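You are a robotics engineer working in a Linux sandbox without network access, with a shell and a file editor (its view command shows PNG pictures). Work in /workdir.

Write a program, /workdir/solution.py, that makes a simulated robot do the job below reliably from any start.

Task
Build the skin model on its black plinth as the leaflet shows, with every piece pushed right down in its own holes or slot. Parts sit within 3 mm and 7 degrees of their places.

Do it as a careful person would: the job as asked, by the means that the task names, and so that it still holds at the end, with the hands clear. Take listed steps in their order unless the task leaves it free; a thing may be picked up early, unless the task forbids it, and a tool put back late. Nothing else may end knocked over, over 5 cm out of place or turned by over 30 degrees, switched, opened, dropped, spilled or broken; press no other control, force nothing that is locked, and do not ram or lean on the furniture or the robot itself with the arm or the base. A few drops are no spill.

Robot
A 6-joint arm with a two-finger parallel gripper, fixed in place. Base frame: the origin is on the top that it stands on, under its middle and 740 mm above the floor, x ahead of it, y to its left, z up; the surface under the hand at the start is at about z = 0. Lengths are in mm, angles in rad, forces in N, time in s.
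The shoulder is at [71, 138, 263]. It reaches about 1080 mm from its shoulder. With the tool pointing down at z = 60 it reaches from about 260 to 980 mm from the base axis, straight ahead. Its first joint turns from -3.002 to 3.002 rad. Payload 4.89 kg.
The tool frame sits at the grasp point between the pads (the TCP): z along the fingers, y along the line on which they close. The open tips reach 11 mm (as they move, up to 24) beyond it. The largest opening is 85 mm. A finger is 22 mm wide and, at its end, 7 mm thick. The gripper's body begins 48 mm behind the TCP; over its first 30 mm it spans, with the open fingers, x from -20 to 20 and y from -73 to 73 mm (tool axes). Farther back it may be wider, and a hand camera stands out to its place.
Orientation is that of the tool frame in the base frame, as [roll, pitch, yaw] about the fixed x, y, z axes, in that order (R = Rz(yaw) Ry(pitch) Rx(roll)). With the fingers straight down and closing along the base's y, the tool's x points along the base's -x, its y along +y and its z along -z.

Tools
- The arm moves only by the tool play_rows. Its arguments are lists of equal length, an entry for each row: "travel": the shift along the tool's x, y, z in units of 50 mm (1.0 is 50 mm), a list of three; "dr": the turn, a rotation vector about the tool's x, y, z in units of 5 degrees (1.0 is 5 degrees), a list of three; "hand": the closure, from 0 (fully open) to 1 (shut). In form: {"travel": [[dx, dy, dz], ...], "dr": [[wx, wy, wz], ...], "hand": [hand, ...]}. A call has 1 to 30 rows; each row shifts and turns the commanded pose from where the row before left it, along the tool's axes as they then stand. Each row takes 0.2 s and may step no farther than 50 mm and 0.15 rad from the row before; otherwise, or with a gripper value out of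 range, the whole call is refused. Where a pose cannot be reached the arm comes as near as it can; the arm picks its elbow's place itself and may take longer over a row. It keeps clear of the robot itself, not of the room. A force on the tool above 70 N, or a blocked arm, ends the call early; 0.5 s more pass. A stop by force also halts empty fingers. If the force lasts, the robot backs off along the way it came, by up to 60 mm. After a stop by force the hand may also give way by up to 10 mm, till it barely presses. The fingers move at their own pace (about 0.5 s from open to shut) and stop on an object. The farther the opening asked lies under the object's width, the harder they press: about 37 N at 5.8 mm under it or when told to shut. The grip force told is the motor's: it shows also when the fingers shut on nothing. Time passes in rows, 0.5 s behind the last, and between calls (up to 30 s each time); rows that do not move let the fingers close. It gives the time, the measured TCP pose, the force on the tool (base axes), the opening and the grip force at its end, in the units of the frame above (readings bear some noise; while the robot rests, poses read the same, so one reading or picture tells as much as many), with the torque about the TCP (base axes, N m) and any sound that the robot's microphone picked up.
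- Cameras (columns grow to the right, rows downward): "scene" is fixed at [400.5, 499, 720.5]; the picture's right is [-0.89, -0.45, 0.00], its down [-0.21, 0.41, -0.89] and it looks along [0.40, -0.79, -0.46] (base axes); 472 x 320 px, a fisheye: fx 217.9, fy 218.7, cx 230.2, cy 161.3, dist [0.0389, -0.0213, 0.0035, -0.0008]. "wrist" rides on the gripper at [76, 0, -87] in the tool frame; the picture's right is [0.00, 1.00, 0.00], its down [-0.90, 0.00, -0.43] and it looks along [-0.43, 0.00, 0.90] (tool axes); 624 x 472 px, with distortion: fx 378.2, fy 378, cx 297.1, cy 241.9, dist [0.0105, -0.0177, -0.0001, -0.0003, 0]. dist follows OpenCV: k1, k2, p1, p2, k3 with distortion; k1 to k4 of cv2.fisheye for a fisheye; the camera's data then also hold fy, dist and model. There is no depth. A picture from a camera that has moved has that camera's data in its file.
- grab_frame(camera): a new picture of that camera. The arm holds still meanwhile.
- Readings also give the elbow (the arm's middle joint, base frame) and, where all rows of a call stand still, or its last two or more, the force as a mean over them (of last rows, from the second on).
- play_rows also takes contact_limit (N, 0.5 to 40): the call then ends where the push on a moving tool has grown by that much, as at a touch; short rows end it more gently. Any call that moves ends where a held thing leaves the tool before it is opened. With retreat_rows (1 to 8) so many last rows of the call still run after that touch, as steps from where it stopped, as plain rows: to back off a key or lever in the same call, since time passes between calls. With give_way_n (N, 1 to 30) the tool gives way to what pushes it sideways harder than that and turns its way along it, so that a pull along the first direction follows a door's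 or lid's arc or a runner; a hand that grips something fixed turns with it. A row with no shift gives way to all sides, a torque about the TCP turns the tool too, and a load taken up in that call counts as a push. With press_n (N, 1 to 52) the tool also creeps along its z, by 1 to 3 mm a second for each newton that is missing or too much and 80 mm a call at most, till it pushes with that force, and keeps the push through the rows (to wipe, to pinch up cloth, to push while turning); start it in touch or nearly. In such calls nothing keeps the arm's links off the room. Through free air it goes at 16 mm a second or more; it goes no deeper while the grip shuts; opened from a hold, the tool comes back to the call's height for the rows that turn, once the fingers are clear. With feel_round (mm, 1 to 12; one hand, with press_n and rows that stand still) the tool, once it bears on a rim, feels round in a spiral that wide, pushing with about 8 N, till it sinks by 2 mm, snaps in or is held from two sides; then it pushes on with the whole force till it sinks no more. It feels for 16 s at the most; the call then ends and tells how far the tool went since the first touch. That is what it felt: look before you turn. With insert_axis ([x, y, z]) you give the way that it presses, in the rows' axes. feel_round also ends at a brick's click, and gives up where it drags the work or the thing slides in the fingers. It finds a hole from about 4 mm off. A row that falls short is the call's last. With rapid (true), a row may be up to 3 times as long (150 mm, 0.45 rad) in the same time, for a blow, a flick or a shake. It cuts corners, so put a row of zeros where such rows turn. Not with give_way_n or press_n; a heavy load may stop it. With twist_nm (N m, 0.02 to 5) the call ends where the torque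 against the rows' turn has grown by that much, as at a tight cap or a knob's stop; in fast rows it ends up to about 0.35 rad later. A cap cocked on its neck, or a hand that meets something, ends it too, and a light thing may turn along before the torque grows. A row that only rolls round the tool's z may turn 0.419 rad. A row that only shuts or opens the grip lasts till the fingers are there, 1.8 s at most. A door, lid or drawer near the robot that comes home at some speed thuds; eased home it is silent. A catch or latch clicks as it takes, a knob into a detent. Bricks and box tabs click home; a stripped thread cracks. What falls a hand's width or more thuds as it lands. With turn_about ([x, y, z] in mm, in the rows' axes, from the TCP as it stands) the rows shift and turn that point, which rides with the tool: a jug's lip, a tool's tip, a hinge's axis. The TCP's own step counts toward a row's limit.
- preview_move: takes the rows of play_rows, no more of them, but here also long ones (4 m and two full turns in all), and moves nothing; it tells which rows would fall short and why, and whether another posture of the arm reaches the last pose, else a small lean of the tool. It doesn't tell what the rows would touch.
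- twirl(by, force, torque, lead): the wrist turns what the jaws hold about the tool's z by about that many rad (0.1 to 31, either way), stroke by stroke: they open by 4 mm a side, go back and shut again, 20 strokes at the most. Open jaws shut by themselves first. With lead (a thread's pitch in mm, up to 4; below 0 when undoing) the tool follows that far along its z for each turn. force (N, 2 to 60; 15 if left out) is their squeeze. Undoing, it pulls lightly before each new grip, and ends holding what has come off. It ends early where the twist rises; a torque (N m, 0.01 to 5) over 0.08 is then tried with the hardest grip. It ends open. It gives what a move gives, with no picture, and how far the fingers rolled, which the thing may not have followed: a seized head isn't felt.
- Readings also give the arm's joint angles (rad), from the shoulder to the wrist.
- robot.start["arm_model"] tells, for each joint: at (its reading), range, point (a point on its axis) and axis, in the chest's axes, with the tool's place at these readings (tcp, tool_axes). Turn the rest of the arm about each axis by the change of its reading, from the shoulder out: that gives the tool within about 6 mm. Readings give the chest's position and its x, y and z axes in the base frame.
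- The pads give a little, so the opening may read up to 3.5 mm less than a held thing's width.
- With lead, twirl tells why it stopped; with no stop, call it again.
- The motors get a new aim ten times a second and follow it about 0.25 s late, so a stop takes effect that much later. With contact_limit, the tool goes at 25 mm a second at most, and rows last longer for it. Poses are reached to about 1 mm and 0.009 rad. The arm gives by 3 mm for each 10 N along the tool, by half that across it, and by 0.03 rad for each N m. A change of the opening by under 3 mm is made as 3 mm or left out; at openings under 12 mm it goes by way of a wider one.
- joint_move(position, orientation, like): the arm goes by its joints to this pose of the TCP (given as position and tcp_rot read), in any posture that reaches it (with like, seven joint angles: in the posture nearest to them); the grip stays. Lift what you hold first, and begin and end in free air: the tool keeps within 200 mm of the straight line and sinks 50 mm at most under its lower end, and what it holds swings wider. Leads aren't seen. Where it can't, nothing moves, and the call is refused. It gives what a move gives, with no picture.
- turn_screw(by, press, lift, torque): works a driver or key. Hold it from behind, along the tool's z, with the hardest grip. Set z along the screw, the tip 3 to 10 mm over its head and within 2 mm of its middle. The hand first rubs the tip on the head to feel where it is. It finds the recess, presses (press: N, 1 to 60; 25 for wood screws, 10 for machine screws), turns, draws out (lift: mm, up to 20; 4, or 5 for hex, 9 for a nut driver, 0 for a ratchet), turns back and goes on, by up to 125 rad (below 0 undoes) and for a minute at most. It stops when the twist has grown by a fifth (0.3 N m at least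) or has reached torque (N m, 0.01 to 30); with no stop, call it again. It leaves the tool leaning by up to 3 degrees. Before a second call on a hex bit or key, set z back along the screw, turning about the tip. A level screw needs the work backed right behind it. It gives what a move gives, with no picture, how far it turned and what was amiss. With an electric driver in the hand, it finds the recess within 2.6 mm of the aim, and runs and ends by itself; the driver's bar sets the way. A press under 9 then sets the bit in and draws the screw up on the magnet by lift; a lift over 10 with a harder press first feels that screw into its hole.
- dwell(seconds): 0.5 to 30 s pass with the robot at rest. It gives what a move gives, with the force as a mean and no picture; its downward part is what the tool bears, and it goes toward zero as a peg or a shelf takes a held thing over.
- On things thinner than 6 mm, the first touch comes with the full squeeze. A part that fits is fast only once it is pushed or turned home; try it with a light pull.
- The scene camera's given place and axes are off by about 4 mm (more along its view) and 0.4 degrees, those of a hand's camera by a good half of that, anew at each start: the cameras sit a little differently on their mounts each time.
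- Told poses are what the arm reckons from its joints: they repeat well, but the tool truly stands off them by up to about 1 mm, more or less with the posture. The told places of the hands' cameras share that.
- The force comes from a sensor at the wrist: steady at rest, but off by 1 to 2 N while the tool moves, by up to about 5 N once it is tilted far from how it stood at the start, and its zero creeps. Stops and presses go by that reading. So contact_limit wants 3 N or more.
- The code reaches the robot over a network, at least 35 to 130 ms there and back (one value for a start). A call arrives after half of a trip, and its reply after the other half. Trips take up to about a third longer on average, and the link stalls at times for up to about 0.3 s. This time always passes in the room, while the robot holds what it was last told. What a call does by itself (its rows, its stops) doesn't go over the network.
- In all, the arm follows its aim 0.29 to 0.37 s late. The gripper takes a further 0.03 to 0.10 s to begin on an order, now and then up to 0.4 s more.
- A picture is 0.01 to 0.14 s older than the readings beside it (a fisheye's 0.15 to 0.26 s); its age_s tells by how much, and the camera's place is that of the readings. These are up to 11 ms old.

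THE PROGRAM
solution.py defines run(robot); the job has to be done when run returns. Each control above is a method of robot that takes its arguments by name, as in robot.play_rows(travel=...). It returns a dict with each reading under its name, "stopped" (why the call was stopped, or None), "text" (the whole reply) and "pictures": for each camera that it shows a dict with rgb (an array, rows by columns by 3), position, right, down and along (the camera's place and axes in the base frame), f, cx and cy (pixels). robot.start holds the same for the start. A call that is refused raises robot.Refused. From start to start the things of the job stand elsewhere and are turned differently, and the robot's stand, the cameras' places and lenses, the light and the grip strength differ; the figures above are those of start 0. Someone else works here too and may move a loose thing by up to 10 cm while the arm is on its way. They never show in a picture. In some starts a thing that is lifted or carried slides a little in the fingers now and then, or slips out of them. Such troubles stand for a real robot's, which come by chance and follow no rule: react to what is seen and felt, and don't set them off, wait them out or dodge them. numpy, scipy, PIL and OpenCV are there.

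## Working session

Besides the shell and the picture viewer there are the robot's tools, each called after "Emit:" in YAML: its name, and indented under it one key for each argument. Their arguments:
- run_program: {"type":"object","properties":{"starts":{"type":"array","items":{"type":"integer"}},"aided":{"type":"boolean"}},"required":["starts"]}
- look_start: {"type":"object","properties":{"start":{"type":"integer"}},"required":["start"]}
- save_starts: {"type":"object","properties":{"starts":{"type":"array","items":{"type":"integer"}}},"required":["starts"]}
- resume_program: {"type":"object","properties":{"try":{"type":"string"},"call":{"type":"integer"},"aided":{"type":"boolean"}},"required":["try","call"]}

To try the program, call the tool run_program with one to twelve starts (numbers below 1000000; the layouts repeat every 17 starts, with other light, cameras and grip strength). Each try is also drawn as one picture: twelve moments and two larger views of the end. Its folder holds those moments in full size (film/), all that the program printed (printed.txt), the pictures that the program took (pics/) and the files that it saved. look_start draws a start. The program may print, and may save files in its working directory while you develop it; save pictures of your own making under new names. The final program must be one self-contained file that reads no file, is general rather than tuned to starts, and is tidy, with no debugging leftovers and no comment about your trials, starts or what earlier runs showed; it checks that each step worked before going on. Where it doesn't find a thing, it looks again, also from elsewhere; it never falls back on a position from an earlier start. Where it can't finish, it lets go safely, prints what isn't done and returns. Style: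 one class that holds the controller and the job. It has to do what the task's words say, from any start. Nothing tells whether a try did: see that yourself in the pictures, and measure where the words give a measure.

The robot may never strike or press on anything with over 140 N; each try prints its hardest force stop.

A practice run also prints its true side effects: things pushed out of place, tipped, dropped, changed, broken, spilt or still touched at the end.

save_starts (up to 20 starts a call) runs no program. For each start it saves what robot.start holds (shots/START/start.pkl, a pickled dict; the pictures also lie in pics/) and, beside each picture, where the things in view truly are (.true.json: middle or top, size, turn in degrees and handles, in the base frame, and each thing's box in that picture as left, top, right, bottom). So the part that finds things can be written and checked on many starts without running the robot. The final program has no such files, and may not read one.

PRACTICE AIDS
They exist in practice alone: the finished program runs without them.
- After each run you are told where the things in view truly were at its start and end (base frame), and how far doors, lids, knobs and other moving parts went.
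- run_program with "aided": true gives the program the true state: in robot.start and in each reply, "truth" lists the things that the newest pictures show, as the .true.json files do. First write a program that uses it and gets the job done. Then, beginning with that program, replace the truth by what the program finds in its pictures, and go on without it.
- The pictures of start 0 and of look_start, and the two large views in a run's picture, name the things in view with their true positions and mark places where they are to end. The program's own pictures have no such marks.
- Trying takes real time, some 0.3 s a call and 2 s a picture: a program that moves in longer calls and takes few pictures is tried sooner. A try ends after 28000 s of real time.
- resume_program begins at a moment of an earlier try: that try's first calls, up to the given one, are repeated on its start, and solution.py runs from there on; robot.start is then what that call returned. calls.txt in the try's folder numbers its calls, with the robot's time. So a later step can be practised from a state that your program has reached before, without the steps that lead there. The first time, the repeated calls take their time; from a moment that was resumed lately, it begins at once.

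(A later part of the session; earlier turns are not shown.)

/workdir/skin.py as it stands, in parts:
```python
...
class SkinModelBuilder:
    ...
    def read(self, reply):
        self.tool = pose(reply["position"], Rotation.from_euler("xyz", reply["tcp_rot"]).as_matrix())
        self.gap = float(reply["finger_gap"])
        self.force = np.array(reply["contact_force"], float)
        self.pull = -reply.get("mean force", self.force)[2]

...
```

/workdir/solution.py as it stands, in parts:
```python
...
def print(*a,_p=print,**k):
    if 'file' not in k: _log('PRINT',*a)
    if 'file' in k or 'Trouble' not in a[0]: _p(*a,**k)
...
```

```bash
cd /workdir && sed -n 860,1300p skin.py
```

```text
    best, batch = None, max(10, 240 // form.symmetry)
    for width in np.unique(grasps.widths):
        opened = changed(room, gap=width + PLAY)
        order = [k for k in np.argsort(bound) if grasps.widths[k] == width]
        for first in range(0, len(order), batch):
            chosen, costs = np.array(order[first:first + batch]), []
            chosen = chosen[bound[chosen] < limit - 0.3]
            for tools, rises in ends:
                costs.append(end_costs(tools[chosen].reshape(-1, 4, 4), rises, opened).reshape(-1, form.symmetry))
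                possible = np.isfinite(costs[-1]).any(1)
                chosen, costs = chosen[possible], [cost[possible] for cost in costs]
            totals = grasps.costs[chosen] + costs[0].min(1) + costs[1].min(1)
            if totals.min(initial=np.inf) < limit:
                k, limit = totals.argmin(), totals.min()
                best = Record(cost=limit, width=width, number=chosen[k], pick=spun[chosen[k], costs[0][k].argmin()],
                              place=spun[chosen[k], costs[1][k].argmin()])
    return best


def plan_delivery(form, grasps, source, target, room, limit=np.inf):
    """A transfer that ends at the target or, where the fingers would be in the way, a short drop above it."""
    for drop in (0, 3, 6):
        plan = plan_transfer(form, grasps, source, moved(target, drop * Z), room, limit - drop)
        if plan:
            return changed(plan, cost=plan.cost + drop, drop=drop)
    return None


def leaning_axes(leans, turns):
    """Tool axes that point down or lean from that by some angles, each at some turns round the vertical."""
    tilts = [np.eye(3)] + [turn(turn(Z, yaw) @ X, lean) for lean in leans for yaw in range(0, 360, 45)]
    return np.array([tilt @ turn(Z, 360 * k / turns) @ DOWN for tilt in tilts for k in range(turns)])


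def plan_drag(points, room):
    """The tool pose with the shut tips on top of a thing's points, and the shift that takes it into the open.

    The thing is kept among the others, as only there the table is sure to be under it.
    """
    floor, ceiling, middle = points[:, 2].min(), points[:, 2].max(), points.mean(0)
    walls = [solid for solid in room.solids if corners(solid)[:, 2].max() > floor + 4]
    spread = np.vstack([corners(solid) for solid in room.solids[len(FURNITURE):]])
    among = cv2.convexHull(spread[:, :2].astype(np.float32))
    lengths = np.arange(0, 81, 5)
    shifts = np.array([[turn(Z, yaw) @ X * length for length in lengths] for yaw in range(0, 360, 15)])
    inside = np.array([[cv2.pointPolygonTest(among, end[:2].tolist(), True) for end in row] for row in middle + shifts])
    gaps = clearance(points + shifts[:, :, None], 0, walls, 18.0).min(-1)
    headroom = clearance(middle + 70 * Z + shifts, 0, walls, 90.0)
    passable = (np.minimum.accumulate(gaps, 1) > min(gaps[0, 0], 0) - 1) & (inside > min(inside[0, 0], -20) - 1)
    gains = np.where(passable & (lengths >= 15), gaps + headroom / 4 - lengths / 10, -np.inf)
    shift = shifts[np.unravel_index(gains.argmax(), gains.shape)]
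    axes = leaning_axes((15, 30), 12)
    tools = np.tile(np.eye(4), (len(axes), 1, 1))
    tools[:, :3, :3] = axes
    tools[:, :3, 3] = points[points[:, 2] > ceiling - 5].mean(0) - tip_reach(0) * axes[:, :, 2]
    tools[:, 2, 3] += ceiling - carry(tools, hand_spheres(0)[0])[..., 2].min(1) + 1
    shut = changed(room, gap=0)
    costs = end_costs(tools, (0, 30), shut) + end_costs(moved(tools, shift), (0, 30), shut)
    return (tools[costs.argmin()], shift) if np.isfinite(costs.min() - gains.max()) else (None, None)


def lowest_point(tool, room):
    centres, radii = hand_spheres(room.gap)
    return min(np.min(carry(tool, centres)[:, 2] - radii), carry(tool, room.load)[:, 2].min(initial=np.inf))


def path_margin(path, room):
    """The least free distance along a path of tool poses."""
    tools = np.array(path)
    if np.abs(np.diff(joints_for(tools)[0], axis=0)).max(initial=0) > 0.5:
        return -np.inf
    return margins(tools, room).min()


def way_up(start, height, room):
    """Poses from start up to where the hand and its load are above a height, and by how much the way is too tight."""
    rise = height - lowest_point(start, room)
    if rise <= 0:
        return [start], 0.0
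    wanted = min(path_margin([start], room) - 1, 8.0)
    pulls = [pull * unit((ROOT - start[:3, 3]) * (1, 1, 0)) for pull in (0, 30, 70, 130, -50)]
    steps = [0 * X] + [turn(Z, yaw) @ X * size for size in (45, 100) for yaw in range(0, 360, 45)]
    best, most = [start], -np.inf
    for step, pull in product(steps, pulls):
        corners_passed = [start, moved(start, step), moved(start, step + pull + rise * Z)]
        margin = path_margin([start] + paced(corners_passed, 15), room)
        if margin > most + 0.5:
            best, most = corners_passed, margin
        if margin >= wanted:
            break
    return best, max(wanted - most, 0.0) if most > min(wanted, 1.5) - 1 else np.inf


def plan_route(start, goal, room):
    """Legs, each a list of poses, that lead up from start, across by the joints and down to goal."""
    best, least = None, np.inf
    for height in TRAVEL_HEIGHT + np.array([0, 50, 120, 220]):
        (up, tight_up), (down, tight_down) = way_up(start, height, room), way_up(goal, height, room)
        first, last = joints_for(np.array([up[-1], down[-1]]))[0]
        for bow in (0, 0.25, 0.5):
            count = int(np.max(np.abs(last - first) / (0.025, 0.025, 0.03, 0.045, 0.045, 0.065)) + 80 * bow) + 2
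            stretch = bow * np.sin(np.linspace(0, np.pi, count))[:, None] * (0, 1, -1, 0, 0, 0)
            across = list(arm_at(np.linspace(first, last, count) + stretch)[0])
            margin = path_margin(across, room)
            if np.isfinite(margin):
                break
        sag = height - 30 - min(lowest_point(tool, room) for tool in across[::5])
        tight = tight_up + tight_down + max(15 - margin, 0) + max(sag, 0) / 20
        if margin > 2 and tight < least:
            best, least = [[tool] for tool in up[1:]] + [across] + [[tool] for tool in down[-2::-1]], tight
        if least == 0:
            break
    return best


def plan_views(points, distance, slant, current, earlier, blockers, room):
    """Tool poses, best first, from which the wrist camera sees the points, unlike the earlier tool poses."""
    target = points.mean(0)
    axes = np.tile(leaning_axes((18, 36), 15), (4, 1, 1))
    ranges = np.repeat([1.0, 1.25, 1.6, 2.0], len(axes) // 4)
    sights = axes @ unit(np.array([-0.25, 0, 1]))
    eyes = target - sights * distance * ranges[:, None]
    tools = np.tile(np.eye(4), (len(axes), 1, 1))
    tools[:, :3, :3], tools[:, :3, 3] = axes, eyes - axes @ CAMERA_PLACE
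    joints, usable = joints_for(tools)
    usable &= (tools[:, 2, 3] > 135) & (joints[:, 0] > room.span[0]) & (joints[:, 0] < room.span[1])
    tools, joints, sights, eyes, ranges = (a[usable] for a in (tools, joints, sights, eyes, ranges))
    cost = 4 * (ranges - 1) + ((angle_between(sights, -Z) - slant) / 20) ** 2
    cost += np.abs(joints - joints_for(current[None])[0]) @ (0.4, 0.4, 0.4, 0.4, 0.4, 0.25)
    for tool in earlier:
        cost += 4 * np.exp(-(angle_between(sights, target - carry(tool, CAMERA_PLACE)) / 32) ** 2)
        cost += np.exp(-(angle_between(tools[:, :3, 0], tool[:3, 0]) / 45) ** 2)
    cost += 8 * (1 - in_sight(eyes[:, None], points[None, ::len(points) // 12 + 1], blockers).mean(1))
    order = np.argsort(cost)[:200]
    cost = cost[order] + 2 * strain(tools[order], room)
    return [tools[order[k]] for k in np.argsort(cost)[:6] if np.isfinite(cost[k])]


# ---------------------------------------------------------------- the job

FIXTURES = ["parts tray", "plinth", "layer tray", "leaflet"]
LAYERS = ["fat layer", "dermis layer", "epidermis layer"]
SMALL = [name for name in SEATS if name not in LAYERS]
DENSITY = 7.5e-6  # weight of a piece, in N per cubic mm of its bounding box


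class SkinModelBuilder:
    """Drives the arm, keeps track of where everything is, and builds the model.

    A step that does not work out raises RuntimeError; the piece is then looked for and tried again.
    """

    def __init__(self, robot):
        self.robot = robot
        self.shapes = catalogue()
        self.grasps = {name: grasps_of(form) for name, form in self.shapes.items() if form.grips}
        self.poses, self.since, self.lost, self.built = {}, {}, {}, []
        self.views, self.mount = [], np.eye(4)
        self.held, self.closure, self.leaflet_home = None, 0.0, None
        self.read(robot.start)
        self.aim = self.last_stop = self.tool

    # ------------------------------------------------------------ what is where

    def solids(self, *without):
        return [solid for name, frame in self.poses.items() if name not in without
                for solid in solids_at(self.shapes[name], frame)]

    def span(self, leaflet):
        """The base angles that keep the shoulder off the leaflet, were it at this pose."""
        edge = skin(self.shapes["leaflet"].solids[0], 10.0)
        edge = edge[edge[:, 2] > ROOT[2] - 75]
        return base_span(carry(leaflet, edge), joints_for(self.tool[None])[0][0, 0])

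    def room(self, *without):
        guarded = "leaflet" in self.poses
        load = carry(self.held.pose, self.shapes[self.held.name].points) if self.held else NO_LOAD
        return Record(solids=FURNITURE + self.solids(*without), gap=round(self.gap), load=load,
                      span=self.span(self.poses["leaflet"]) if guarded else (-np.pi, np.pi))

    def seat(self, name):
        carrier, place = SEATS[name]
        return self.poses[carrier] @ pose(place)

    def middle(self, name):
        return carry(self.poses[name], self.shapes[name].middle)

    def set_pose(self, name, frame):
        """Notes a thing's pose; the plinth and what is built on it move as one."""
        model = ["plinth"] + self.built
        if self.built and name in model and name not in SMALL:
            change = frame @ inverse(self.poses[name])
            self.poses.update({piece: change @ self.poses[piece] for piece in model})
        self.poses[name] = frame

    # ------------------------------------------------------------ moving

    def read(self, reply):
        self.tool = pose(reply["position"], Rotation.from_euler("xyz", reply["tcp_rot"]).as_matrix())
        self.gap = float(reply["finger_gap"])
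        self.force = np.array(reply["contact_force"], float)
        self.pull = -reply.get("mean force", self.force)[2]

    def play(self, poses, **options):
        """Sends poses as rows. Gives whether they all ran."""
        for first in range(0, len(poses), 30):
            chunk = poses[first:first + 30]
            rows = [inverse(a) @ b for a, b in zip([self.aim] + chunk, chunk)]
            reply = self.robot.play_rows(travel=[(row[:3, 3] / 50).tolist() for row in rows],
                                         dr=[np.degrees(twist(np.eye(4), row) / 5).tolist() for row in rows],
                                         hand=[self.closure] * len(rows), **options)
            self.read(reply)
            astray = np.linalg.norm(chunk[-1][:3, 3] - self.tool[:3, 3]) > 8
            ran = not (reply["stopped"] or astray or np.linalg.norm(twist(self.tool, chunk[-1])) > 0.06)
            self.aim = chunk[-1] if ran else self.tool
            if self.held and self.closure == 1 and self.gap < 0.4 * self.held.gap:
                self.note_drop()
            if not ran:
                return False
        return True

    def note_drop(self):
        name, self.held = self.held.name, None
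        self.lost[name] = self.tool[:3, 3] * (1, 1, 0)
        raise RuntimeError(f"the {name} slipped out of the fingers")

    def move(self, legs, step=46.0, **options):
        """Follows legs of poses, with a short halt after each. Gives whether the arm got there."""
        poses = [self.aim]
        for leg in legs:
            steps = paced(poses[-1:] + leg, step)
            poses += steps + steps[-1:]
        ran = self.play(poses[1:], **options)
        if np.linalg.norm(self.aim[:3, 3] - self.tool[:3, 3]) > 1.8:
            self.aim = self.tool
        return ran

    def reach(self, goals):
        """Goes to the first of some poses that has a free way. Gives whether the arm got there."""
        room = self.room()
        if np.isinf(path_margin([self.aim], room)):
            self.move([[self.last_stop]], 7.0, contact_limit=10)
        legs = next(filter(None, (plan_route(self.aim, goal, room) for goal in goals)), None)
        if legs is None or not self.move(legs):
            return False
        self.last_stop = legs[-1][-1]
        return True

    def travel(self, goal):
        if not self.reach([goal]):
            raise RuntimeError("the arm's way is not free")

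    def settle(self, goal):
        """Goes straight to a nearby pose and trims off what the arm misses it by."""
        self.move([[goal]], 12.0)
        for _ in range(3):
            shift, rotation = goal[:3, 3] - self.tool[:3, 3], twist(self.tool, goal)
            if np.linalg.norm(shift[:2]) < 0.55 and np.linalg.norm(rotation) < 0.009:
                break
            self.play([stepped(self.aim, 0.6 * shift, 0.6 * rotation, self.aim[:3, 3])] * 2)

    def rise(self, height):
        self.move([[moved(self.aim, height * Z)]], 14.0)

    def lower(self, height, limit=5.0):
        """Goes down to a height of the tool, or till something is touched. Gives the height left."""
        depth = max(self.tool[2, 3] - height, 0.5)
        self.play(paced([self.aim, moved(self.aim, -depth * Z)], 4.0), contact_limit=limit)
        return self.tool[2, 3] - height

    def press(self, force, shift=0 * X, **options):
        """Pushes straight down with a force, perhaps going sideways meanwhile, then eases off."""
        down = self.aim[:3, :3].T @ -Z
        rows = [self.aim] * 5 + paced([self.aim, moved(self.aim, shift)], 3.0)
        self.play(rows, press_n=force, insert_axis=down.tolist(), **options)
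        self.aim = self.tool
        self.play([moved(self.aim, max(self.force[2], 0) / 2.6 * Z)] * 2)
        self.aim = self.tool

    def weigh(self):
        """The downward pull on the tool at rest."""
        self.play([self.aim] * 5)
        return self.pull

    def set_gap(self, gap):
        self.closure = float(np.clip(1 - gap / OPEN, 0, 1))
        self.play([self.aim] * 2)

    # ------------------------------------------------------------ looking

    def snap(self):
        view = make_view(self.robot.grab_frame(camera="wrist")["pictures"]["wrist"], self.tool, self.gap, self.mount)
        if self.held:
            view.load = solids_at(self.shapes[self.held.name], self.tool @ self.held.pose)
        for old in self.views[:-8]:
            old.maps.clear()
        view.number = len(self.views)
        self.views.append(view)
        return view

    def look(self, points, distance, slant, count, without=()):
        """Takes pictures of some points from different sides."""
        views = []
        for _ in range(count):
            earlier = [view.tool for view in views]
            if self.reach(plan_views(points, distance, slant, self.aim, earlier, self.solids(*without), self.room())):
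                views.append(self.snap())
        return views

    def best_views(self, name, count):
        """The nearest pictures that show a thing where it lies now."""
        middle = self.middle(name)
        views = [view for view in self.views[self.since[name]:]
                 if np.all(np.abs(project(view, middle) - view.centre) < 0.9 * view.centre)]
        return sorted(views, key=lambda view: np.linalg.norm(view.camera[:3, 3] - middle))[:count]

    def blockers(self, name, frame):
        """The solids that may hide a thing at this pose."""
        if name != "plinth" or not self.built:
            return self.solids(name)
        change = frame @ inverse(self.poses[name])
        riding = [solid for piece in self.built for solid in solids_at(self.shapes[piece], change @ self.poses[piece])]
        return self.solids(name, *self.built) + riding

    def refit(self, name, frame, views, slack=2.0, reaches=(6, 4, 3, 2, 2)):
        """Fits a thing near a pose; slack is how far off that pose may be."""
        form, expected = self.shapes[name], frame
        if form.small:
            spread = (slack, slack, slack, 3 * slack, 3 * slack, 0.1 if form.symmetry > 2 else 3 * slack)
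        elif name in LAYERS and name not in self.built:
            spread = (slack, slack, slack, slack / 2, slack / 2, slack / 2)
        else:
            spread = (slack, slack, 0.4, 0.05, 0.05, slack / 3)
            expected = flat(*frame[:2, 3], self.seat(name)[2, 3] if name in LAYERS else 0.0, heading(frame))
        return fit(form, frame, views, self.blockers(name, frame), spread, reaches, frame[:3, :3], expected)

    def at_rest(self, name, result, views):
        """The same fit with the piece standing or lying squarely, where the pictures bear that out."""
        form, frame = self.shapes[name], result.pose
        axis = frame[:3, {"tab": 1, "layer": np.abs(frame[2, :3]).argmax()}.get(form.kind, 2)]
        rests = (0, 180) if form.kind == "tab" else RESTS.get(form.kind, ())
        excess = min((angle_between(axis, Z) - rest for rest in rests), key=abs, default=90)
        if abs(excess) > (15 if form.small else 2):
            return result
        frame = stepped(frame, 0, unit(np.cross(axis, Z)) * np.radians(excess), carry(frame, form.middle))
        drop = height_over_floor(carry(frame, form.points), [TABLE] + self.solids(name))
        on_floor = form.kind in ("tab", "hair") and abs(drop) < 6
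        yaw = 0.1 if form.symmetry > 2 and abs(frame[2, 2]) > 0.9 else 3.0
        square = fit(form, moved(frame, -drop * on_floor * Z), views, self.blockers(name, frame),
                     (2, 2, 0.1 if on_floor else 2, 0.03, 0.03, yaw), (6, 4, 3, 2, 2))
        return square if square.match > result.match - (0.1 if on_floor else 0.035) else result

    def oddness(self, name, frame):
        """By how much a piece at this pose would sink into things, float over them or be off balance."""
        form = self.shapes[name]
        points = carry(frame, form.points)
        gaps = clearance(points, 0, [TABLE] + self.solids(name))
        if frame[2, 2] > 0.97 and points[:, 2].min() > 0:
            gaps = np.where(form.points[:, 2] <= form.entry, np.maximum(gaps, 0), gaps)
        support = cv2.convexHull(points[gaps < max(gaps.min(), 0) + 3, :2].astype(np.float32))
        overhang = -cv2.pointPolygonTest(support, carry(frame, form.middle)[:2].tolist(), True)
        return max(abs(gaps.min()) - 2, 0) + np.clip(overhang - 3, 0, 4) / 2

    def starts(self, name, views, centre, radius):
        """Rough poses at which a thing might be."""
        form, strayed = self.shapes[name], name in self.since
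        others = [other for other in self.poses if other in SEATS and other != name and form.small
                  and (self.shapes[other].small or self.shapes[other].colour == form.colour)]
        covers = [carry(self.poses[other], self.shapes[other].points) for other in others]
        if "leaflet" in self.poses and name != "leaflet":
            covers.append(carry(self.poses["leaflet"], self.shapes["leaflet"].outlines[0].points))
        for piece in self.built[:len(LAYERS)] if name == "plinth" else ():
            length, _, height = self.shapes[piece].size
            bare_top = patch(length / 2 - 40, 0, height, 60, 40, 3, 4) + SEATS[piece][1]
            form = changed(form, probes=form.probes + [(self.shapes[piece].colour, bare_top, 0.3)])
        floors = range(4, 112 if strayed else 40, 8) if name in SEATS else (0,)
        places = spot(form, views, centre, radius, covers, floors, 3 if form.small else 7)
        places = [place for score, place in places if score > max(0.12, 0.6 * places[0][0])]
        if form.small:
            shifts = (-14, 0, 14) if form.kind == "hair" else (0,)
            blobs = [blob(form, views, place[:3, 3], covers) for place in places]
            if name in self.poses:
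                blobs += [(self.middle(name) + step, self.poses[name][:3, 2]) for step in lathe([(10, 0)], count=6)]
            frames = [pose(middle + shift * long_axis - axes @ form.middle, axes) for middle, long_axis in blobs
                      for axes, shift in product(resting_axes(form, long_axis), shifts)]
            frames += [self.poses["parts tray"] @ pose(place) for place in RACKS.get(form.kind, ())]
        elif name in LAYERS and strayed:
            lying = [pose((form.size[2] - np.abs(axes[2, 1:]) @ form.size[1:] / 2) * Z - axes @ form.middle, axes)
                     for axes in resting_axes(form)]
            frames = [place @ rest for place, rest in product(places[:3], lying)]
            middles = [(*blob(form, views, place[:3, 3], covers)[0][:2], form.size[0] / 2 + 2) for place in places[:1]]
            frames += [pose(middle - axes @ form.middle, axes) for middle, axes in product(middles, ON_END)]
        else:
            frames = [place @ flat(0, 0, 0, yaw) for place, yaw in product(places, (0, 180))]
        if strayed and name in SEATS and SEATS[name][0] in self.poses:
            frames.append(self.seat(name))
        return frames + ([self.poses[name]] if name in self.poses else [])

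    def worth(self, name, result):
        """How believable a fit is; not at all where another piece of its size is known to be."""
        peers = [other for other in (SMALL if name in SMALL else LAYERS) if other != name and other in self.poses]
        taken = [solid for other in peers for solid in solids_at(self.shapes[other], self.poses[other])]
        if name in SEATS and clearance(carry(result.pose, self.shapes[name].middle), 0, taken) < 0:
            return 0.0
        oddness = self.oddness(name, result.pose) if name in SMALL else 0.0
        return result.match * result.seen / (result.seen + 20) - 0.03 * oddness

    def search(self, name, views, centre, radius, rival=0.0):
        """Seeks a thing in the pictures, and notes its pose if it is found with a match better than a rival one."""
        worth, strayed = partial(self.worth, name), name in SEATS and name in self.since
        rough = [self.refit(name, frame, views, 8.0, (11, 7, 4)) for frame in self.starts(name, views, centre, radius)]
        fine = [self.refit(name, result.pose, views, 5.0) for result in sorted(rough, key=worth)[-6:]]
        best = max((self.at_rest(name, result, views) for result in fine), key=worth, default=None)
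        if best is not None and name in LAYERS and strayed:
            middle = pose(self.shapes[name].middle)
            turned = [best.pose @ middle @ pose(axes=turn(axis, 180)) @ inverse(middle) for axis in (X, Y, Z)]
            best = max([best] + [self.refit(name, frame, views) for frame in turned],
                       key=lambda result: evidence(result) + 8 * result.pose[2, 2])
        least = 0.25 if name == "parts tray" else 0.48 if strayed or name in FIXTURES else 0.36
        if best is None or worth(best) < least or best.match < rival + 0.08:
            return False
        self.set_pose(name, best.pose)
        self.since[name] = views[0].number
        self.lost.pop(name, None)
        return True

    def confirm(self, name, fresh, slack=2.0):
        """Refines a thing's pose with new pictures. Gives how well they show it there, or zero if they do not."""
        frame = self.poses[name]
        rolls = (0, 40, -40, 81, -81) if self.shapes[name].kind == "vessel" and len(fresh) > 1 else (0,)
        starts = [stepped(frame, 0, np.radians(roll) * frame[:3, 1], carry(frame, TUBE)) for roll in rolls]
        if name not in SMALL:
            starts.append(self.refit(name, frame, fresh, 5.0, (14, 9, 6)).pose)
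        fits = [self.refit(name, start, fresh, slack) for start in starts]
        best = int(np.argmax([evidence(result) - 8 * bool(number) for number, result in enumerate(fits)]))
        result, views, match = fits[best], fresh, fits[best].match
        if result.seen < 10 or match < (0.45 if name == "leaflet" else 0.55):
            return 0.0
        if name != "plinth" and name not in self.built:
            both = fresh + [view for view in self.best_views(name, 4) if view.number < fresh[0].number][:3]
            joint = self.refit(name, starts[best], both, slack)
```

```bash
cd /workdir && sed -n 1300,1770p skin.py
```

```text
            joint = self.refit(name, starts[best], both, slack)
            if np.dot(joint.matches[:len(fresh)], joint.counts[:len(fresh)]) > 0.8 * match * result.seen:
                result, views = joint, both
            else:
                self.since[name] = fresh[0].number
        self.set_pose(name, self.at_rest(name, result, views).pose)
        return match

    def height_over_seat(self, name, views):
        """How far the pictures show a piece proud of its seat; infinite if it does not stand in line with its holes."""
        form, seat, blockers = self.shapes[name], self.seat(name), self.solids(name)
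        offset = self.middle(name) - carry(seat, form.middle)
        if np.linalg.norm(offset[:2]) > 20:
            return np.inf
        spread = (2, 2, 4, 0.5, 0.5, 0.1 if form.symmetry > 2 else 1.5)
        upright = max((fit(form, moved(seat, shift), views, blockers, spread) for shift in (0 * Z, offset)),
                      key=evidence)
        free = self.refit(name, self.poses[name], views)
        miss = (upright.pose - seat)[:3, 3]
        if upright.match < 0.55 or evidence(upright) < 0.6 * evidence(free) or np.hypot(*miss[:2]) > 6 or miss[2] < -5:
            return np.inf
        self.poses[name] = upright.pose
        return miss[2]

    def find(self, name):
        """Seeks a thing anew: first round its last place, then farther and farther over the table."""
        known = name if name in self.poses else "parts tray" if name in SMALL else "layer tray"
        centre = self.lost.setdefault(name, self.middle(known) * (1, 1, 0))
        if self.held and self.held.name in LAYERS:
            raise RuntimeError(f"the {name} cannot be seen past the {self.held.name}")
        if not self.held:
            self.set_gap(OPEN)
        ring = [centre + turn(Z, yaw) @ X * 280 for yaw in range(0, 360, 60)]
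        for spot_at in [centre, centre] + ring + [self.middle(other) * (1, 1, 0) for other in FIXTURES[:3]]:
            views = self.look((spot_at + 20 * Z)[None], 380, 22, 3, [name])
            if views and self.search(name, views, spot_at, 220):
                return
        raise LookupError(f"the {name} is nowhere to be seen")

    def locate(self, name, count=2):
        """Makes sure of a thing's pose from close by. Gives the pictures."""
        form = self.shapes[name]
        for _ in range(4):
            if name in self.poses and name not in self.lost:
                points = carry(self.poses[name], np.vstack([part.points for part in form.outlines]))
                views = self.look(points, 200 + 0.4 * form.size.max(), 38 if form.small else 25, count, [name])
                match = self.confirm(name, views, 2.0 if name in SEATS else 4.0) if views else 0.0
                if form.small and 0 < match < 0.75:
                    self.search(name, views, self.middle(name), 30, match)
                if match:
                    return views
            self.find(name)
            if name == "epidermis layer":
                self.read_print(name)
        raise RuntimeError(f"the {name} cannot be made out")

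    def read_print(self, name):
        """Tells from its printed sides which way up the epidermis is, as its holes look alike from both faces."""
        form, views = self.shapes[name], []
        for _ in range(3):
            views += self.look(carry(self.poses[name], form.points), 230, 55, 2, [name])
            balance = scallop_balance(self.poses[name], views, self.solids(name)) if self.confirm(name, views) else 0.0
            if balance < -1:
                self.poses[name] = self.poses[name] @ pose(2 * form.middle, turn(Y, 180))
            if abs(balance) > 1:
                return

    def survey(self):
        """Finds the large things from high up; at first the arm's base rests, as the leaflet may be in its way."""
        base = np.degrees(joints_for(self.tool[None])[0][0, 0])
        self.rise(max(420 - self.tool[2, 3], 1))
        for swing in (0, 35, -35):
            facing = turn(Z, base + swing)
            for yaw, lean in ((130, 15), (70, 10), (35, 30), (0, 0), (-35, 30), (-70, 10), (-120, 15)):
                axes = facing @ turn(Z, yaw) @ turn(Y, -lean) @ DOWN
                if self.reach([pose(ROOT + facing @ (370, SIDE, 537) + HAND * axes[:, 2], axes)]):
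                    self.snap()
            for name in FIXTURES:
                if name not in self.poses and self.search(name, self.views, 350 * X, 900):
                    self.calibrate(list(self.poses))
            for name in FIXTURES:
                if name not in self.poses and "leaflet" in self.poses:
                    likeliest = spot(self.shapes[name], self.views, 350 * X, 900, [], (0,), 1)[0][1][:3, 3]
                    views = self.look(likeliest[None], 420, 20, 3)
                    if views:
                        self.search(name, views, likeliest, 200)
            if len(self.poses) == len(FIXTURES):
                return
        raise RuntimeError("the plinth, the trays and the leaflet are not all in sight")

    def calibrate(self, names):
        """Learns how the camera sits on the hand from pictures of the same things from several sides."""
        trust = 1 / np.r_[[2.5] * 3, [0.005] * 3]
        for reach in (8, 6, 4, 3, 2, 2, 2):
            blocks = [np.c_[np.diag(trust), np.zeros((6, 6 * len(names)))]]
            values = [-trust * np.r_[self.mount[:3, 3], twist(np.eye(4), self.mount)]]
            for number, name in enumerate(names):
                form, frame = self.shapes[name], self.poses[name]
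                rows, wanted = prior_equations(form, frame, level(frame), (9, 9, 3, 0.1, 0.1, 5), np.eye(3))
                equations = [(rows, np.zeros((6, 6)), wanted)]
                equations += [edge_equations(view, form, frame, self.solids(name), reach)[:3] for view in self.views]
                for by_shape, by_camera, wanted in equations:
                    blocks.append(np.c_[by_camera, np.kron(np.eye(len(names))[number], by_shape)])
                    values.append(wanted)
            steps = np.linalg.lstsq(np.vstack(blocks), np.concatenate(values), rcond=None)[0].reshape(-1, 6)
            self.mount = self.mount @ stepped(np.eye(4), steps[0, :3], steps[0, 3:], np.zeros(3))
            for name, step in zip(names, steps[1:]):
                self.poses[name] = stepped(self.poses[name], step[:3], step[3:], self.middle(name))
            for view in self.views:
                view.camera = view.told @ self.mount
        for view in self.views:
            view.maps.clear()
        for name in filter(self.poses.__contains__, FIXTURES):
            self.poses[name] = self.refit(name, self.poses[name], self.best_views(name, 5), 4.0).pose

    def study_tray(self, tray, names, distance, count):
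        """Takes a closer look at a tray, and seeks the named things in and round it."""
        views = self.look(carry(self.poses[tray], border(25, 180, 180)), distance, 25, count, [tray])
        for name in names if views else []:
            self.search(name, views, self.middle(tray), 40 if name == tray else 300)

    def study_neighbours(self, name):
        """Looks again at the loose pieces round one, as they may have been moved."""
        centre = self.middle(name)
        views = self.look(centre[None], 260, 30, 3, [name])
        for other in (LAYERS if name in LAYERS else SMALL) if views else ():
            if other not in self.built and not (other in self.poses and self.confirm(other, views)):
                self.search(other, views, centre, self.shapes[other].size.max() + 40)

    # ------------------------------------------------------------ handling

    def widest_gap(self, tool, width, room):
        """The widest opening round a thing from which the fingers can close without meeting its neighbours."""
        gap = width + PLAY
        for wider in width + np.array([9, 12, 16]):
            if margins(tool[None], changed(room, gap=wider, load=NO_LOAD)).min() < 2.5:
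                break
            gap = wider
        return gap

    def grasp(self, name, plan):
        """Closes the fingers on a thing with the planned grasp."""
        tool = self.poses[name] @ plan.pick
        self.set_gap(self.widest_gap(tool, plan.width, self.room(name)))
        self.travel(moved(tool, 45 * Z))
        planned, view = tool, self.snap()
        hidden = len(edge_points(view, self.shapes[name], self.poses[name], self.solids(name))[0]) < 15
        seen = hidden or self.confirm(name, [view])
        tool = self.poses[name] @ plan.pick
        if not seen or np.linalg.norm((tool - planned)[:3, 3]) > 4 or np.linalg.norm(twist(tool, planned)) > 0.14:
            if not seen:
                self.lost[name] = self.middle(name) * (1, 1, 0)
                shun(self.grasps[name], plan.number)
            raise RuntimeError(f"the {name} does not lie as it seemed to")
        self.settle(moved(tool, 30 * Z))
        opening, pull = self.gap, self.weigh() + DENSITY * self.shapes[name].size.prod()
        blocked = self.lower(tool[2, 3]) > (4 if name in LAYERS else 2)
        if not blocked:
            self.set_gap(0)
        if blocked or not 0.75 * plan.width - 2 < self.gap < plan.width + 1.5:
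            self.set_gap(opening)
            self.rise(45)
            shun(self.grasps[name], plan.number)
            self.study_neighbours(name)
            raise RuntimeError(f"the fingers missed the {name}")
        source = self.poses.pop(name)
        miss = inverse(self.tool) @ source @ plan.pick
        miss = pose(miss[:3, 3] * (1, 0, 1), turn(Y, np.degrees(twist(np.eye(4), miss)[1])))
        self.held = Record(name=name, pose=miss @ inverse(plan.pick), spin=plan.place @ inverse(plan.pick),
                           gap=self.gap, width=plan.width, pull=pull)

    def lift(self):
        """Raises the held piece till it is free of what it stood on or in. If that hangs on, it is rocked loose."""
        name, start, room, heights = self.held.name, self.aim, self.room(), np.arange(12, 93, 4)
        gaps = [clearance(carry(moved(start, height * Z), room.load), 0, room.solids, 10.0).min() for height in heights]
        for angle in (0, 7, -7, 14, -14):
            rocked = stepped(start, 0, np.radians(angle) * start[:3, 1], (start @ self.held.pose)[:3, 3])
            if angle:
                self.move([[rocked]], 7.0, contact_limit=10)
            for height in (7, heights[np.argmax(gaps)]):
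                self.move([[moved(rocked, height * Z)]], 12.0)
                if self.weigh() > self.held.pull + 2:
                    break
            else:
                return
            self.move([[start]], 7.0)
        self.release()
        raise RuntimeError(f"the {name} is caught on something")

    def tool_for(self, frame):
        """The tool pose that has the held piece at this pose."""
        return frame @ self.held.spin @ inverse(self.held.pose)

    def check_hold(self, view, doubt):
        """Sees whether the piece has sunk or swivelled between the pads; in doubt, weaker signs of that will do."""
        form, frame, across = self.shapes[self.held.name], view.tool @ self.held.pose, view.tool[:3, 1]
        points = carry(self.held.pose, form.points)
        pinched = (np.abs(points[:, 0]) < 14) & (points[:, 2] < tip_reach(self.gap))
        gripped = changed(form, middle=form.points[pinched].mean(0)) if pinched.any() else form
        up = unit(Z - across * across[2])
        view.load, axes = [], np.c_[np.cross(across, up), across, up]
        kept = fit(gripped, frame, [view], [], (0.5, 0.3, 0.5, 0.2, 0.4, 0.2), (5, 3, 2, 2), axes)
        likely = (0, 40, -40, 80, -80) if form.kind == "vessel" else (0,)
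        for rolls, creep in ((likely, 0.6), (range(-64, 65, 8), 4.0)):
            slips = list(product((0, 5), rolls))
            starts = [stepped(frame, -sink * up, np.radians(roll) * across, carry(frame, gripped.middle))
                      for sink, roll in slips]
            fits = [fit(gripped, start, [view], [], (creep, 0.3, 5, 0.2, 5, 0.2), (16, 10, 6, 4, 3, 2, 2), axes)
                    for start in starts]
            slid = fits[np.argmax([evidence(result) - 8 * bool(roll) for result, (_, roll) in zip(fits, slips)])]
            if max(slid.match, kept.match) > 0.6:
                break
        gain = (evidence(slid) - evidence(kept)) / (max(slid.seen, kept.seen) + 12)
        tipped = not form.small and np.linalg.norm(twist(frame, slid.pose)) > 0.03
        if gain > (0 if tipped else 0.13 if doubt else 0.24) and slid.match > (0.75 if form.small else 0.65):
            self.held.pose = inverse(view.tool) @ slid.pose
        view.load = solids_at(form, view.tool @ self.held.pose)

    def release(self):
        name, frame = self.held.name, self.tool @ self.held.pose
        self.set_gap(self.widest_gap(self.tool, self.held.width, self.room()))
        self.held, self.poses[name], self.since[name] = None, frame, len(self.views)
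        self.rise(45)

    def set_down(self, frame):
        """Lays the held piece down at a pose."""
        self.travel(moved(self.tool_for(frame), 25 * Z))
        self.check_hold(self.snap(), False)
        self.settle(moved(self.tool_for(frame), 10 * Z))
        self.lower(self.tool_for(frame)[2, 3] - 3, 3.5)
        self.release()

    def stow(self):
        """Lays the held piece in the layer tray, in whichever way its grasp allows."""
        room = changed(self.room(), gap=self.held.width + PLAY, load=NO_LOAD)
        places = [moved(place, drop * Z) for drop in (0, 6) for place in self.resting_places(self.held.name, 0)]
        costs = [end_costs(self.tool_for(place)[None], (0, 30), room)[0] for place in places]
        if not np.isfinite(min(costs, default=np.inf)):
            raise RuntimeError(f"there is no place to lay the {self.held.name}")
        self.set_down(places[np.argmin(costs)])

    def line_up(self, doubt):
        """Hovers over the held piece's seat and sees where both are now. Gives the tool's pose at the seat."""
        name = self.held.name
        for again in (False, True):
            self.travel(moved(self.tool_for(self.seat(name)), (self.shapes[name].entry + 14) * Z))
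            view = self.snap()
            self.check_hold(view, doubt)
            if self.confirm(SEATS[name][0], [view]) or again:
                return self.tool_for(self.seat(name))
            self.locate("plinth")

    def insert(self, drop):
        """Brings the held piece into its holes, pushes it down to within a drop of its seat and lets go."""
        name = self.held.name
        entry = self.shapes[name].entry - drop
        for count in range(3):
            goal = moved(self.line_up(count > 0), drop * Z)
            if margins(goal[None], changed(self.room(), load=NO_LOAD)).min() < -4:
                raise RuntimeError(f"the {name} has turned too far in the fingers")
            self.settle(moved(goal, (entry + 5) * Z))
            self.held.pull = self.weigh()
            touched = self.lower(goal[2, 3] - 2, 14.0 if name in LAYERS else 6.0) - 2
            if touched > 4:
                self.press(12, feel_round=4)
            miss = (self.tool - goal)[:3, 3]
            if miss[2] < max(entry / 2, touched - 0.6 * entry) and np.hypot(*miss[:2]) < (15 if name in LAYERS else 7):
                self.press(8 if drop else 20)
                self.release()
                if name in LAYERS:
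                    dragged = level(self.poses[name] @ pose(-np.array(SEATS[name][1])))
                    self.set_pose("plinth", moved(dragged, (self.poses["plinth"] - dragged)[2, 3] * Z))
                return
            self.lift()
        raise RuntimeError(f"the {name} does not go into its place")

    def drag(self, name):
        """Pulls a piece that the fingers cannot get round into the open, with the shut tips on its top."""
        tool, shift = plan_drag(carry(self.poses[name], self.shapes[name].points), self.room(name))
        if tool is None:
            raise RuntimeError(f"the {name} cannot be reached where it lies")
        self.set_gap(0)
        self.travel(moved(tool, 20 * Z))
        self.lower(tool[2, 3] - 8, 3.5)
        self.press(6, shift)
        self.poses[name], self.since[name] = moved(self.poses[name], shift), len(self.views)
        self.rise(40)
        self.set_gap(OPEN)

    def resting_places(self, name, *more_tilts):
        """Roomy, handy poses in the layer tray, one for each way round, in which a piece may be laid down."""
        form, tray = self.shapes[name], self.poses["layer tray"]
        others = self.solids(name, "layer tray") + solids_at(self.shapes["layer tray"], tray)[1:]
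        places = []
        for tilt, yaw in product(sorted({*RESTS[form.kind], *more_tilts} - {180}), range(0, 360, 45)):
            axes = turn(Z, yaw) @ turn(Y if form.kind in ("vessel", "layer") else X, tilt)
            foot = -axes @ form.middle * (1, 1, 0) + (4 - (form.points @ axes.T)[:, 2].min()) * Z
            frames = tray @ np.array([pose(foot + point, axes) for point in patch(0, 0, 0, 120, 160, 5, 3)])
            gaps = clearance(carry(frames, form.points), 0, others, 60.0).min(1)
            stretch = np.abs(np.linalg.norm(carry(frames, form.middle) - ROOT, axis=1) - 600)
            if gaps.max() > 5:
                places.append(frames[np.argmax(np.where(gaps > 5, gaps - stretch / 10, -np.inf))])
        return places

    def plan_move(self, name):
        """A grasp that takes a piece to its seat or else to the resting place, also given, that helps the most."""
        plan = partial(plan_delivery, self.shapes[name], self.grasps[name], room=self.room(name))
        best, rest, least = plan(self.poses[name], self.seat(name)), None, np.inf
        for place in [] if best else self.resting_places(name):
            first = plan(self.poses[name], place, limit=least - 3)
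            if first:
                second = plan(place, self.seat(name), limit=least - first.cost)
                cost = first.cost + (second.cost if second else 50)
                if cost < least:
                    best, rest, least = first, place, cost
        return best, rest

    def push_leaflet(self, target):
        """Takes the leaflet by its top edge and slides it along the table toward a target."""
        source = self.poses["leaflet"]
        plan = plan_transfer(self.shapes["leaflet"], self.grasps["leaflet"], source, target, self.room("leaflet"))
        if plan is None:
            raise RuntimeError("the leaflet cannot be grasped")
        shun(self.grasps["leaflet"], plan.number)
        tool = source @ plan.pick
        self.set_gap(40)
        self.travel(tool @ pose(-50 * Z))
        if self.move([[tool]], 5.0, contact_limit=5):
            self.set_gap(0)
            self.move([[level(target) @ inverse(level(source)) @ self.aim]], 5.0, contact_limit=8)
            self.set_gap(40)
            self.poses["leaflet"], self.since["leaflet"] = self.tool @ inverse(plan.pick), len(self.views)
        self.move([[self.aim @ pose(-50 * Z)]], 15.0)

    def slide_leaflet(self, target):
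        """Moves the leaflet till it is seen at a target. Gives whether it is."""
        for _ in range(5):
            self.attempt(self.locate, "leaflet")
            miss = inverse(target) @ self.poses["leaflet"]
            if np.linalg.norm(miss[:2, 3]) < 8 and abs(heading(miss)) < 6:
                return True
            self.attempt(self.push_leaflet, target)
        return False

    def leaflet_aside(self):
        """Where the leaflet should stand to let the shoulder pass, or None if it does so already."""
        frame, form = self.poses["leaflet"], self.shapes["leaflet"]
        if self.span(frame) == (-np.pi, np.pi):
            return None
        others = STAND + self.solids("leaflet")
        wanted = min(clearance(carry(frame, form.points), 0, others).min() - 1, 15)
        for size, yaw in product(range(10, 170, 10), (0, 180, 15, 165, -15, -165, 30, 150)):
            shift = frame[:3, :3] @ turn(Z, yaw) @ X
            way = np.array([moved(frame, shift * part) for part in np.linspace(0, size + 8, 8)])
            if (self.span(moved(frame, shift * size)) == (-np.pi, np.pi)
                    and clearance(carry(way, form.points), 0, others).min() > wanted):
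                return way[-1]
        return None

    # ------------------------------------------------------------ building

    def attempt(self, step, *arguments):
        """Does a step. Gives whether it went through; a piece still in the hand afterwards is laid aside."""
        try:
            step(*arguments)
            return True
        except (RuntimeError, ValueError, self.robot.Refused) as trouble:
            print(f"Trouble: {trouble}.")
        if self.held and step != self.stow:
            self.attempt(self.stow)
        return False

    def advance(self, name):
        """Looks at a piece. Notes it as built if it is in its seat, and otherwise brings it nearer to that."""
        if "plinth" in self.lost:
            self.locate("plinth")
        views = self.locate(name)
        near = np.linalg.norm((self.poses[name] - self.seat(name))[:3, 3]) < 25
        if near and not self.confirm(SEATS[name][0], views):
            self.locate("plinth")
        height = self.height_over_seat(name, views)
        if height < 2.5:
            self.built.append(name)
            return
        plan, rest = self.plan_move(name)
        if plan is None:
            self.drag(name)
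            return
        self.grasp(name, plan)
        if height < self.shapes[name].entry - 4:
            self.press(40)
            self.release()
            return
        self.lift()
        if rest is None:
            self.insert(plan.drop)
        else:
            self.set_down(moved(rest, plan.drop * Z))

    def assemble(self):
        """Puts in what is missing, in the leaflet's order."""
        for name in SEATS:
            for _ in range(10):
                if name not in self.built and not self.held:
                    self.attempt(self.advance, name)
            if name not in self.built:
                raise RuntimeError(f"the {name} could not be put in")

    def inspect(self):
        """Looks the model over; a small piece that is not seen in its seat no longer counts as built."""
        points = carry(self.poses["plinth"], patch(0, 0, 70, 240, 90, 2, 4))
        views = self.look(points, 300, 35, 3, ["plinth"] + self.built)
        if not (views and self.confirm("plinth", views, 4.0)):
            views = self.locate("plinth", 3)
        self.built = [name for name in self.built if name in LAYERS or self.height_over_seat(name, views) < 2.5]

    def make_room(self):
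        """Slides the leaflet aside for the time being, if the arm's shoulder would meet it."""
        self.locate("leaflet")
        aside = self.leaflet_aside()
        if aside is not None:
            if self.leaflet_home is None:
                self.leaflet_home = self.poses["leaflet"]
            self.slide_leaflet(aside)

    def take_stock(self):
        """Finds every piece."""
        self.study_tray("layer tray", LAYERS + ["layer tray"], 300, 6)
        self.calibrate(["plinth"] + [name for name in LAYERS if name in self.poses])
        self.study_tray("parts tray", ["parts tray"] + SMALL[::-1], 400, 4)
        for name in SEATS:
            if name not in self.poses:
                self.find(name)
        self.locate("plinth")

    def work(self):
        for step in (self.survey, self.make_room, self.take_stock, self.assemble, self.inspect, self.assemble):
            if not (self.attempt(step) or self.attempt(step)):
                return

    def let_go(self):
        if self.held:
            self.lower(0.0, 3.5)
            self.release()

    def return_leaflet(self):
        if self.leaflet_home is not None and not self.slide_leaflet(self.leaflet_home):
            print("Not done: the leaflet is not back in its place.")

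    def park(self):
        self.set_gap(OPEN)
        if "plinth" in self.poses:
            self.look(self.middle("plinth")[None], 400, 25, 1, ["plinth"] + self.built)

    def build(self):
        """Does the whole job, leaves the table in order and tells what is not done."""
        for step in (self.work, self.let_go, self.return_leaflet, self.park):
            try:
                self.attempt(step)
            except LookupError as trouble:
                print(f"Giving up: {trouble}.")
        missing = [name for name in SEATS if name not in self.built]
        print(f"Not done: {', '.join(missing)}." if missing else "The skin model is built.")


def run(robot):
    SkinModelBuilder(robot).build()
```

```bash
cd /workdir && tail -c 200 src/d_vision.py | cat -A | tail -3; head -3 src/e_planning.py; printf '\n\n' >> src/d_vision.py; sh mkdev.sh; cp skin.py solution.py; grep -n -B3 -- '-- planning' solution.py; python3 - <<'E'
import ast,re
src=open('/workdir/solution.py').read()
t=ast.parse(src)
names=[n.name for n in ast.walk(t) if isinstance(n,ast.FunctionDef)]
for n in t.body:
    if isinstance(n,ast.Assign):
        for tg in n.targets:
            names+=[x.id for x in ast.walk(tg) if isinstance(x,ast.Name)]
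print([n for n in names if len(re.findall(r'\b'+n+r'\b',src))<2])
print(re.findall(r'open\(|pickle|truth|import os|time\.',src))
E
cp solution.py final_candidate_029.py
```

```text
lug" else (0, 60, 90, 120)$
    leaning = [turn(Z, yaw) @ turn(X, tilt) for tilt in tilts for yaw in range(0, 360, 30)]$
    return leaning + [turn(X, tilt) for tilt in (0, 180) if form.kind == "plug"]$
# ---------------------------------------------------------------- planning
# A room holds the solids to keep clear of, the span that the base may turn in, the fingers' gap,
# and the points of the load in the tool frame.
1768 skin.py
758-    return leaning + [turn(X, tilt) for tilt in (0, 180) if form.kind == "plug"]
759-
760-
761:# ---------------------------------------------------------------- planning
['run', '__init__']
[]
```

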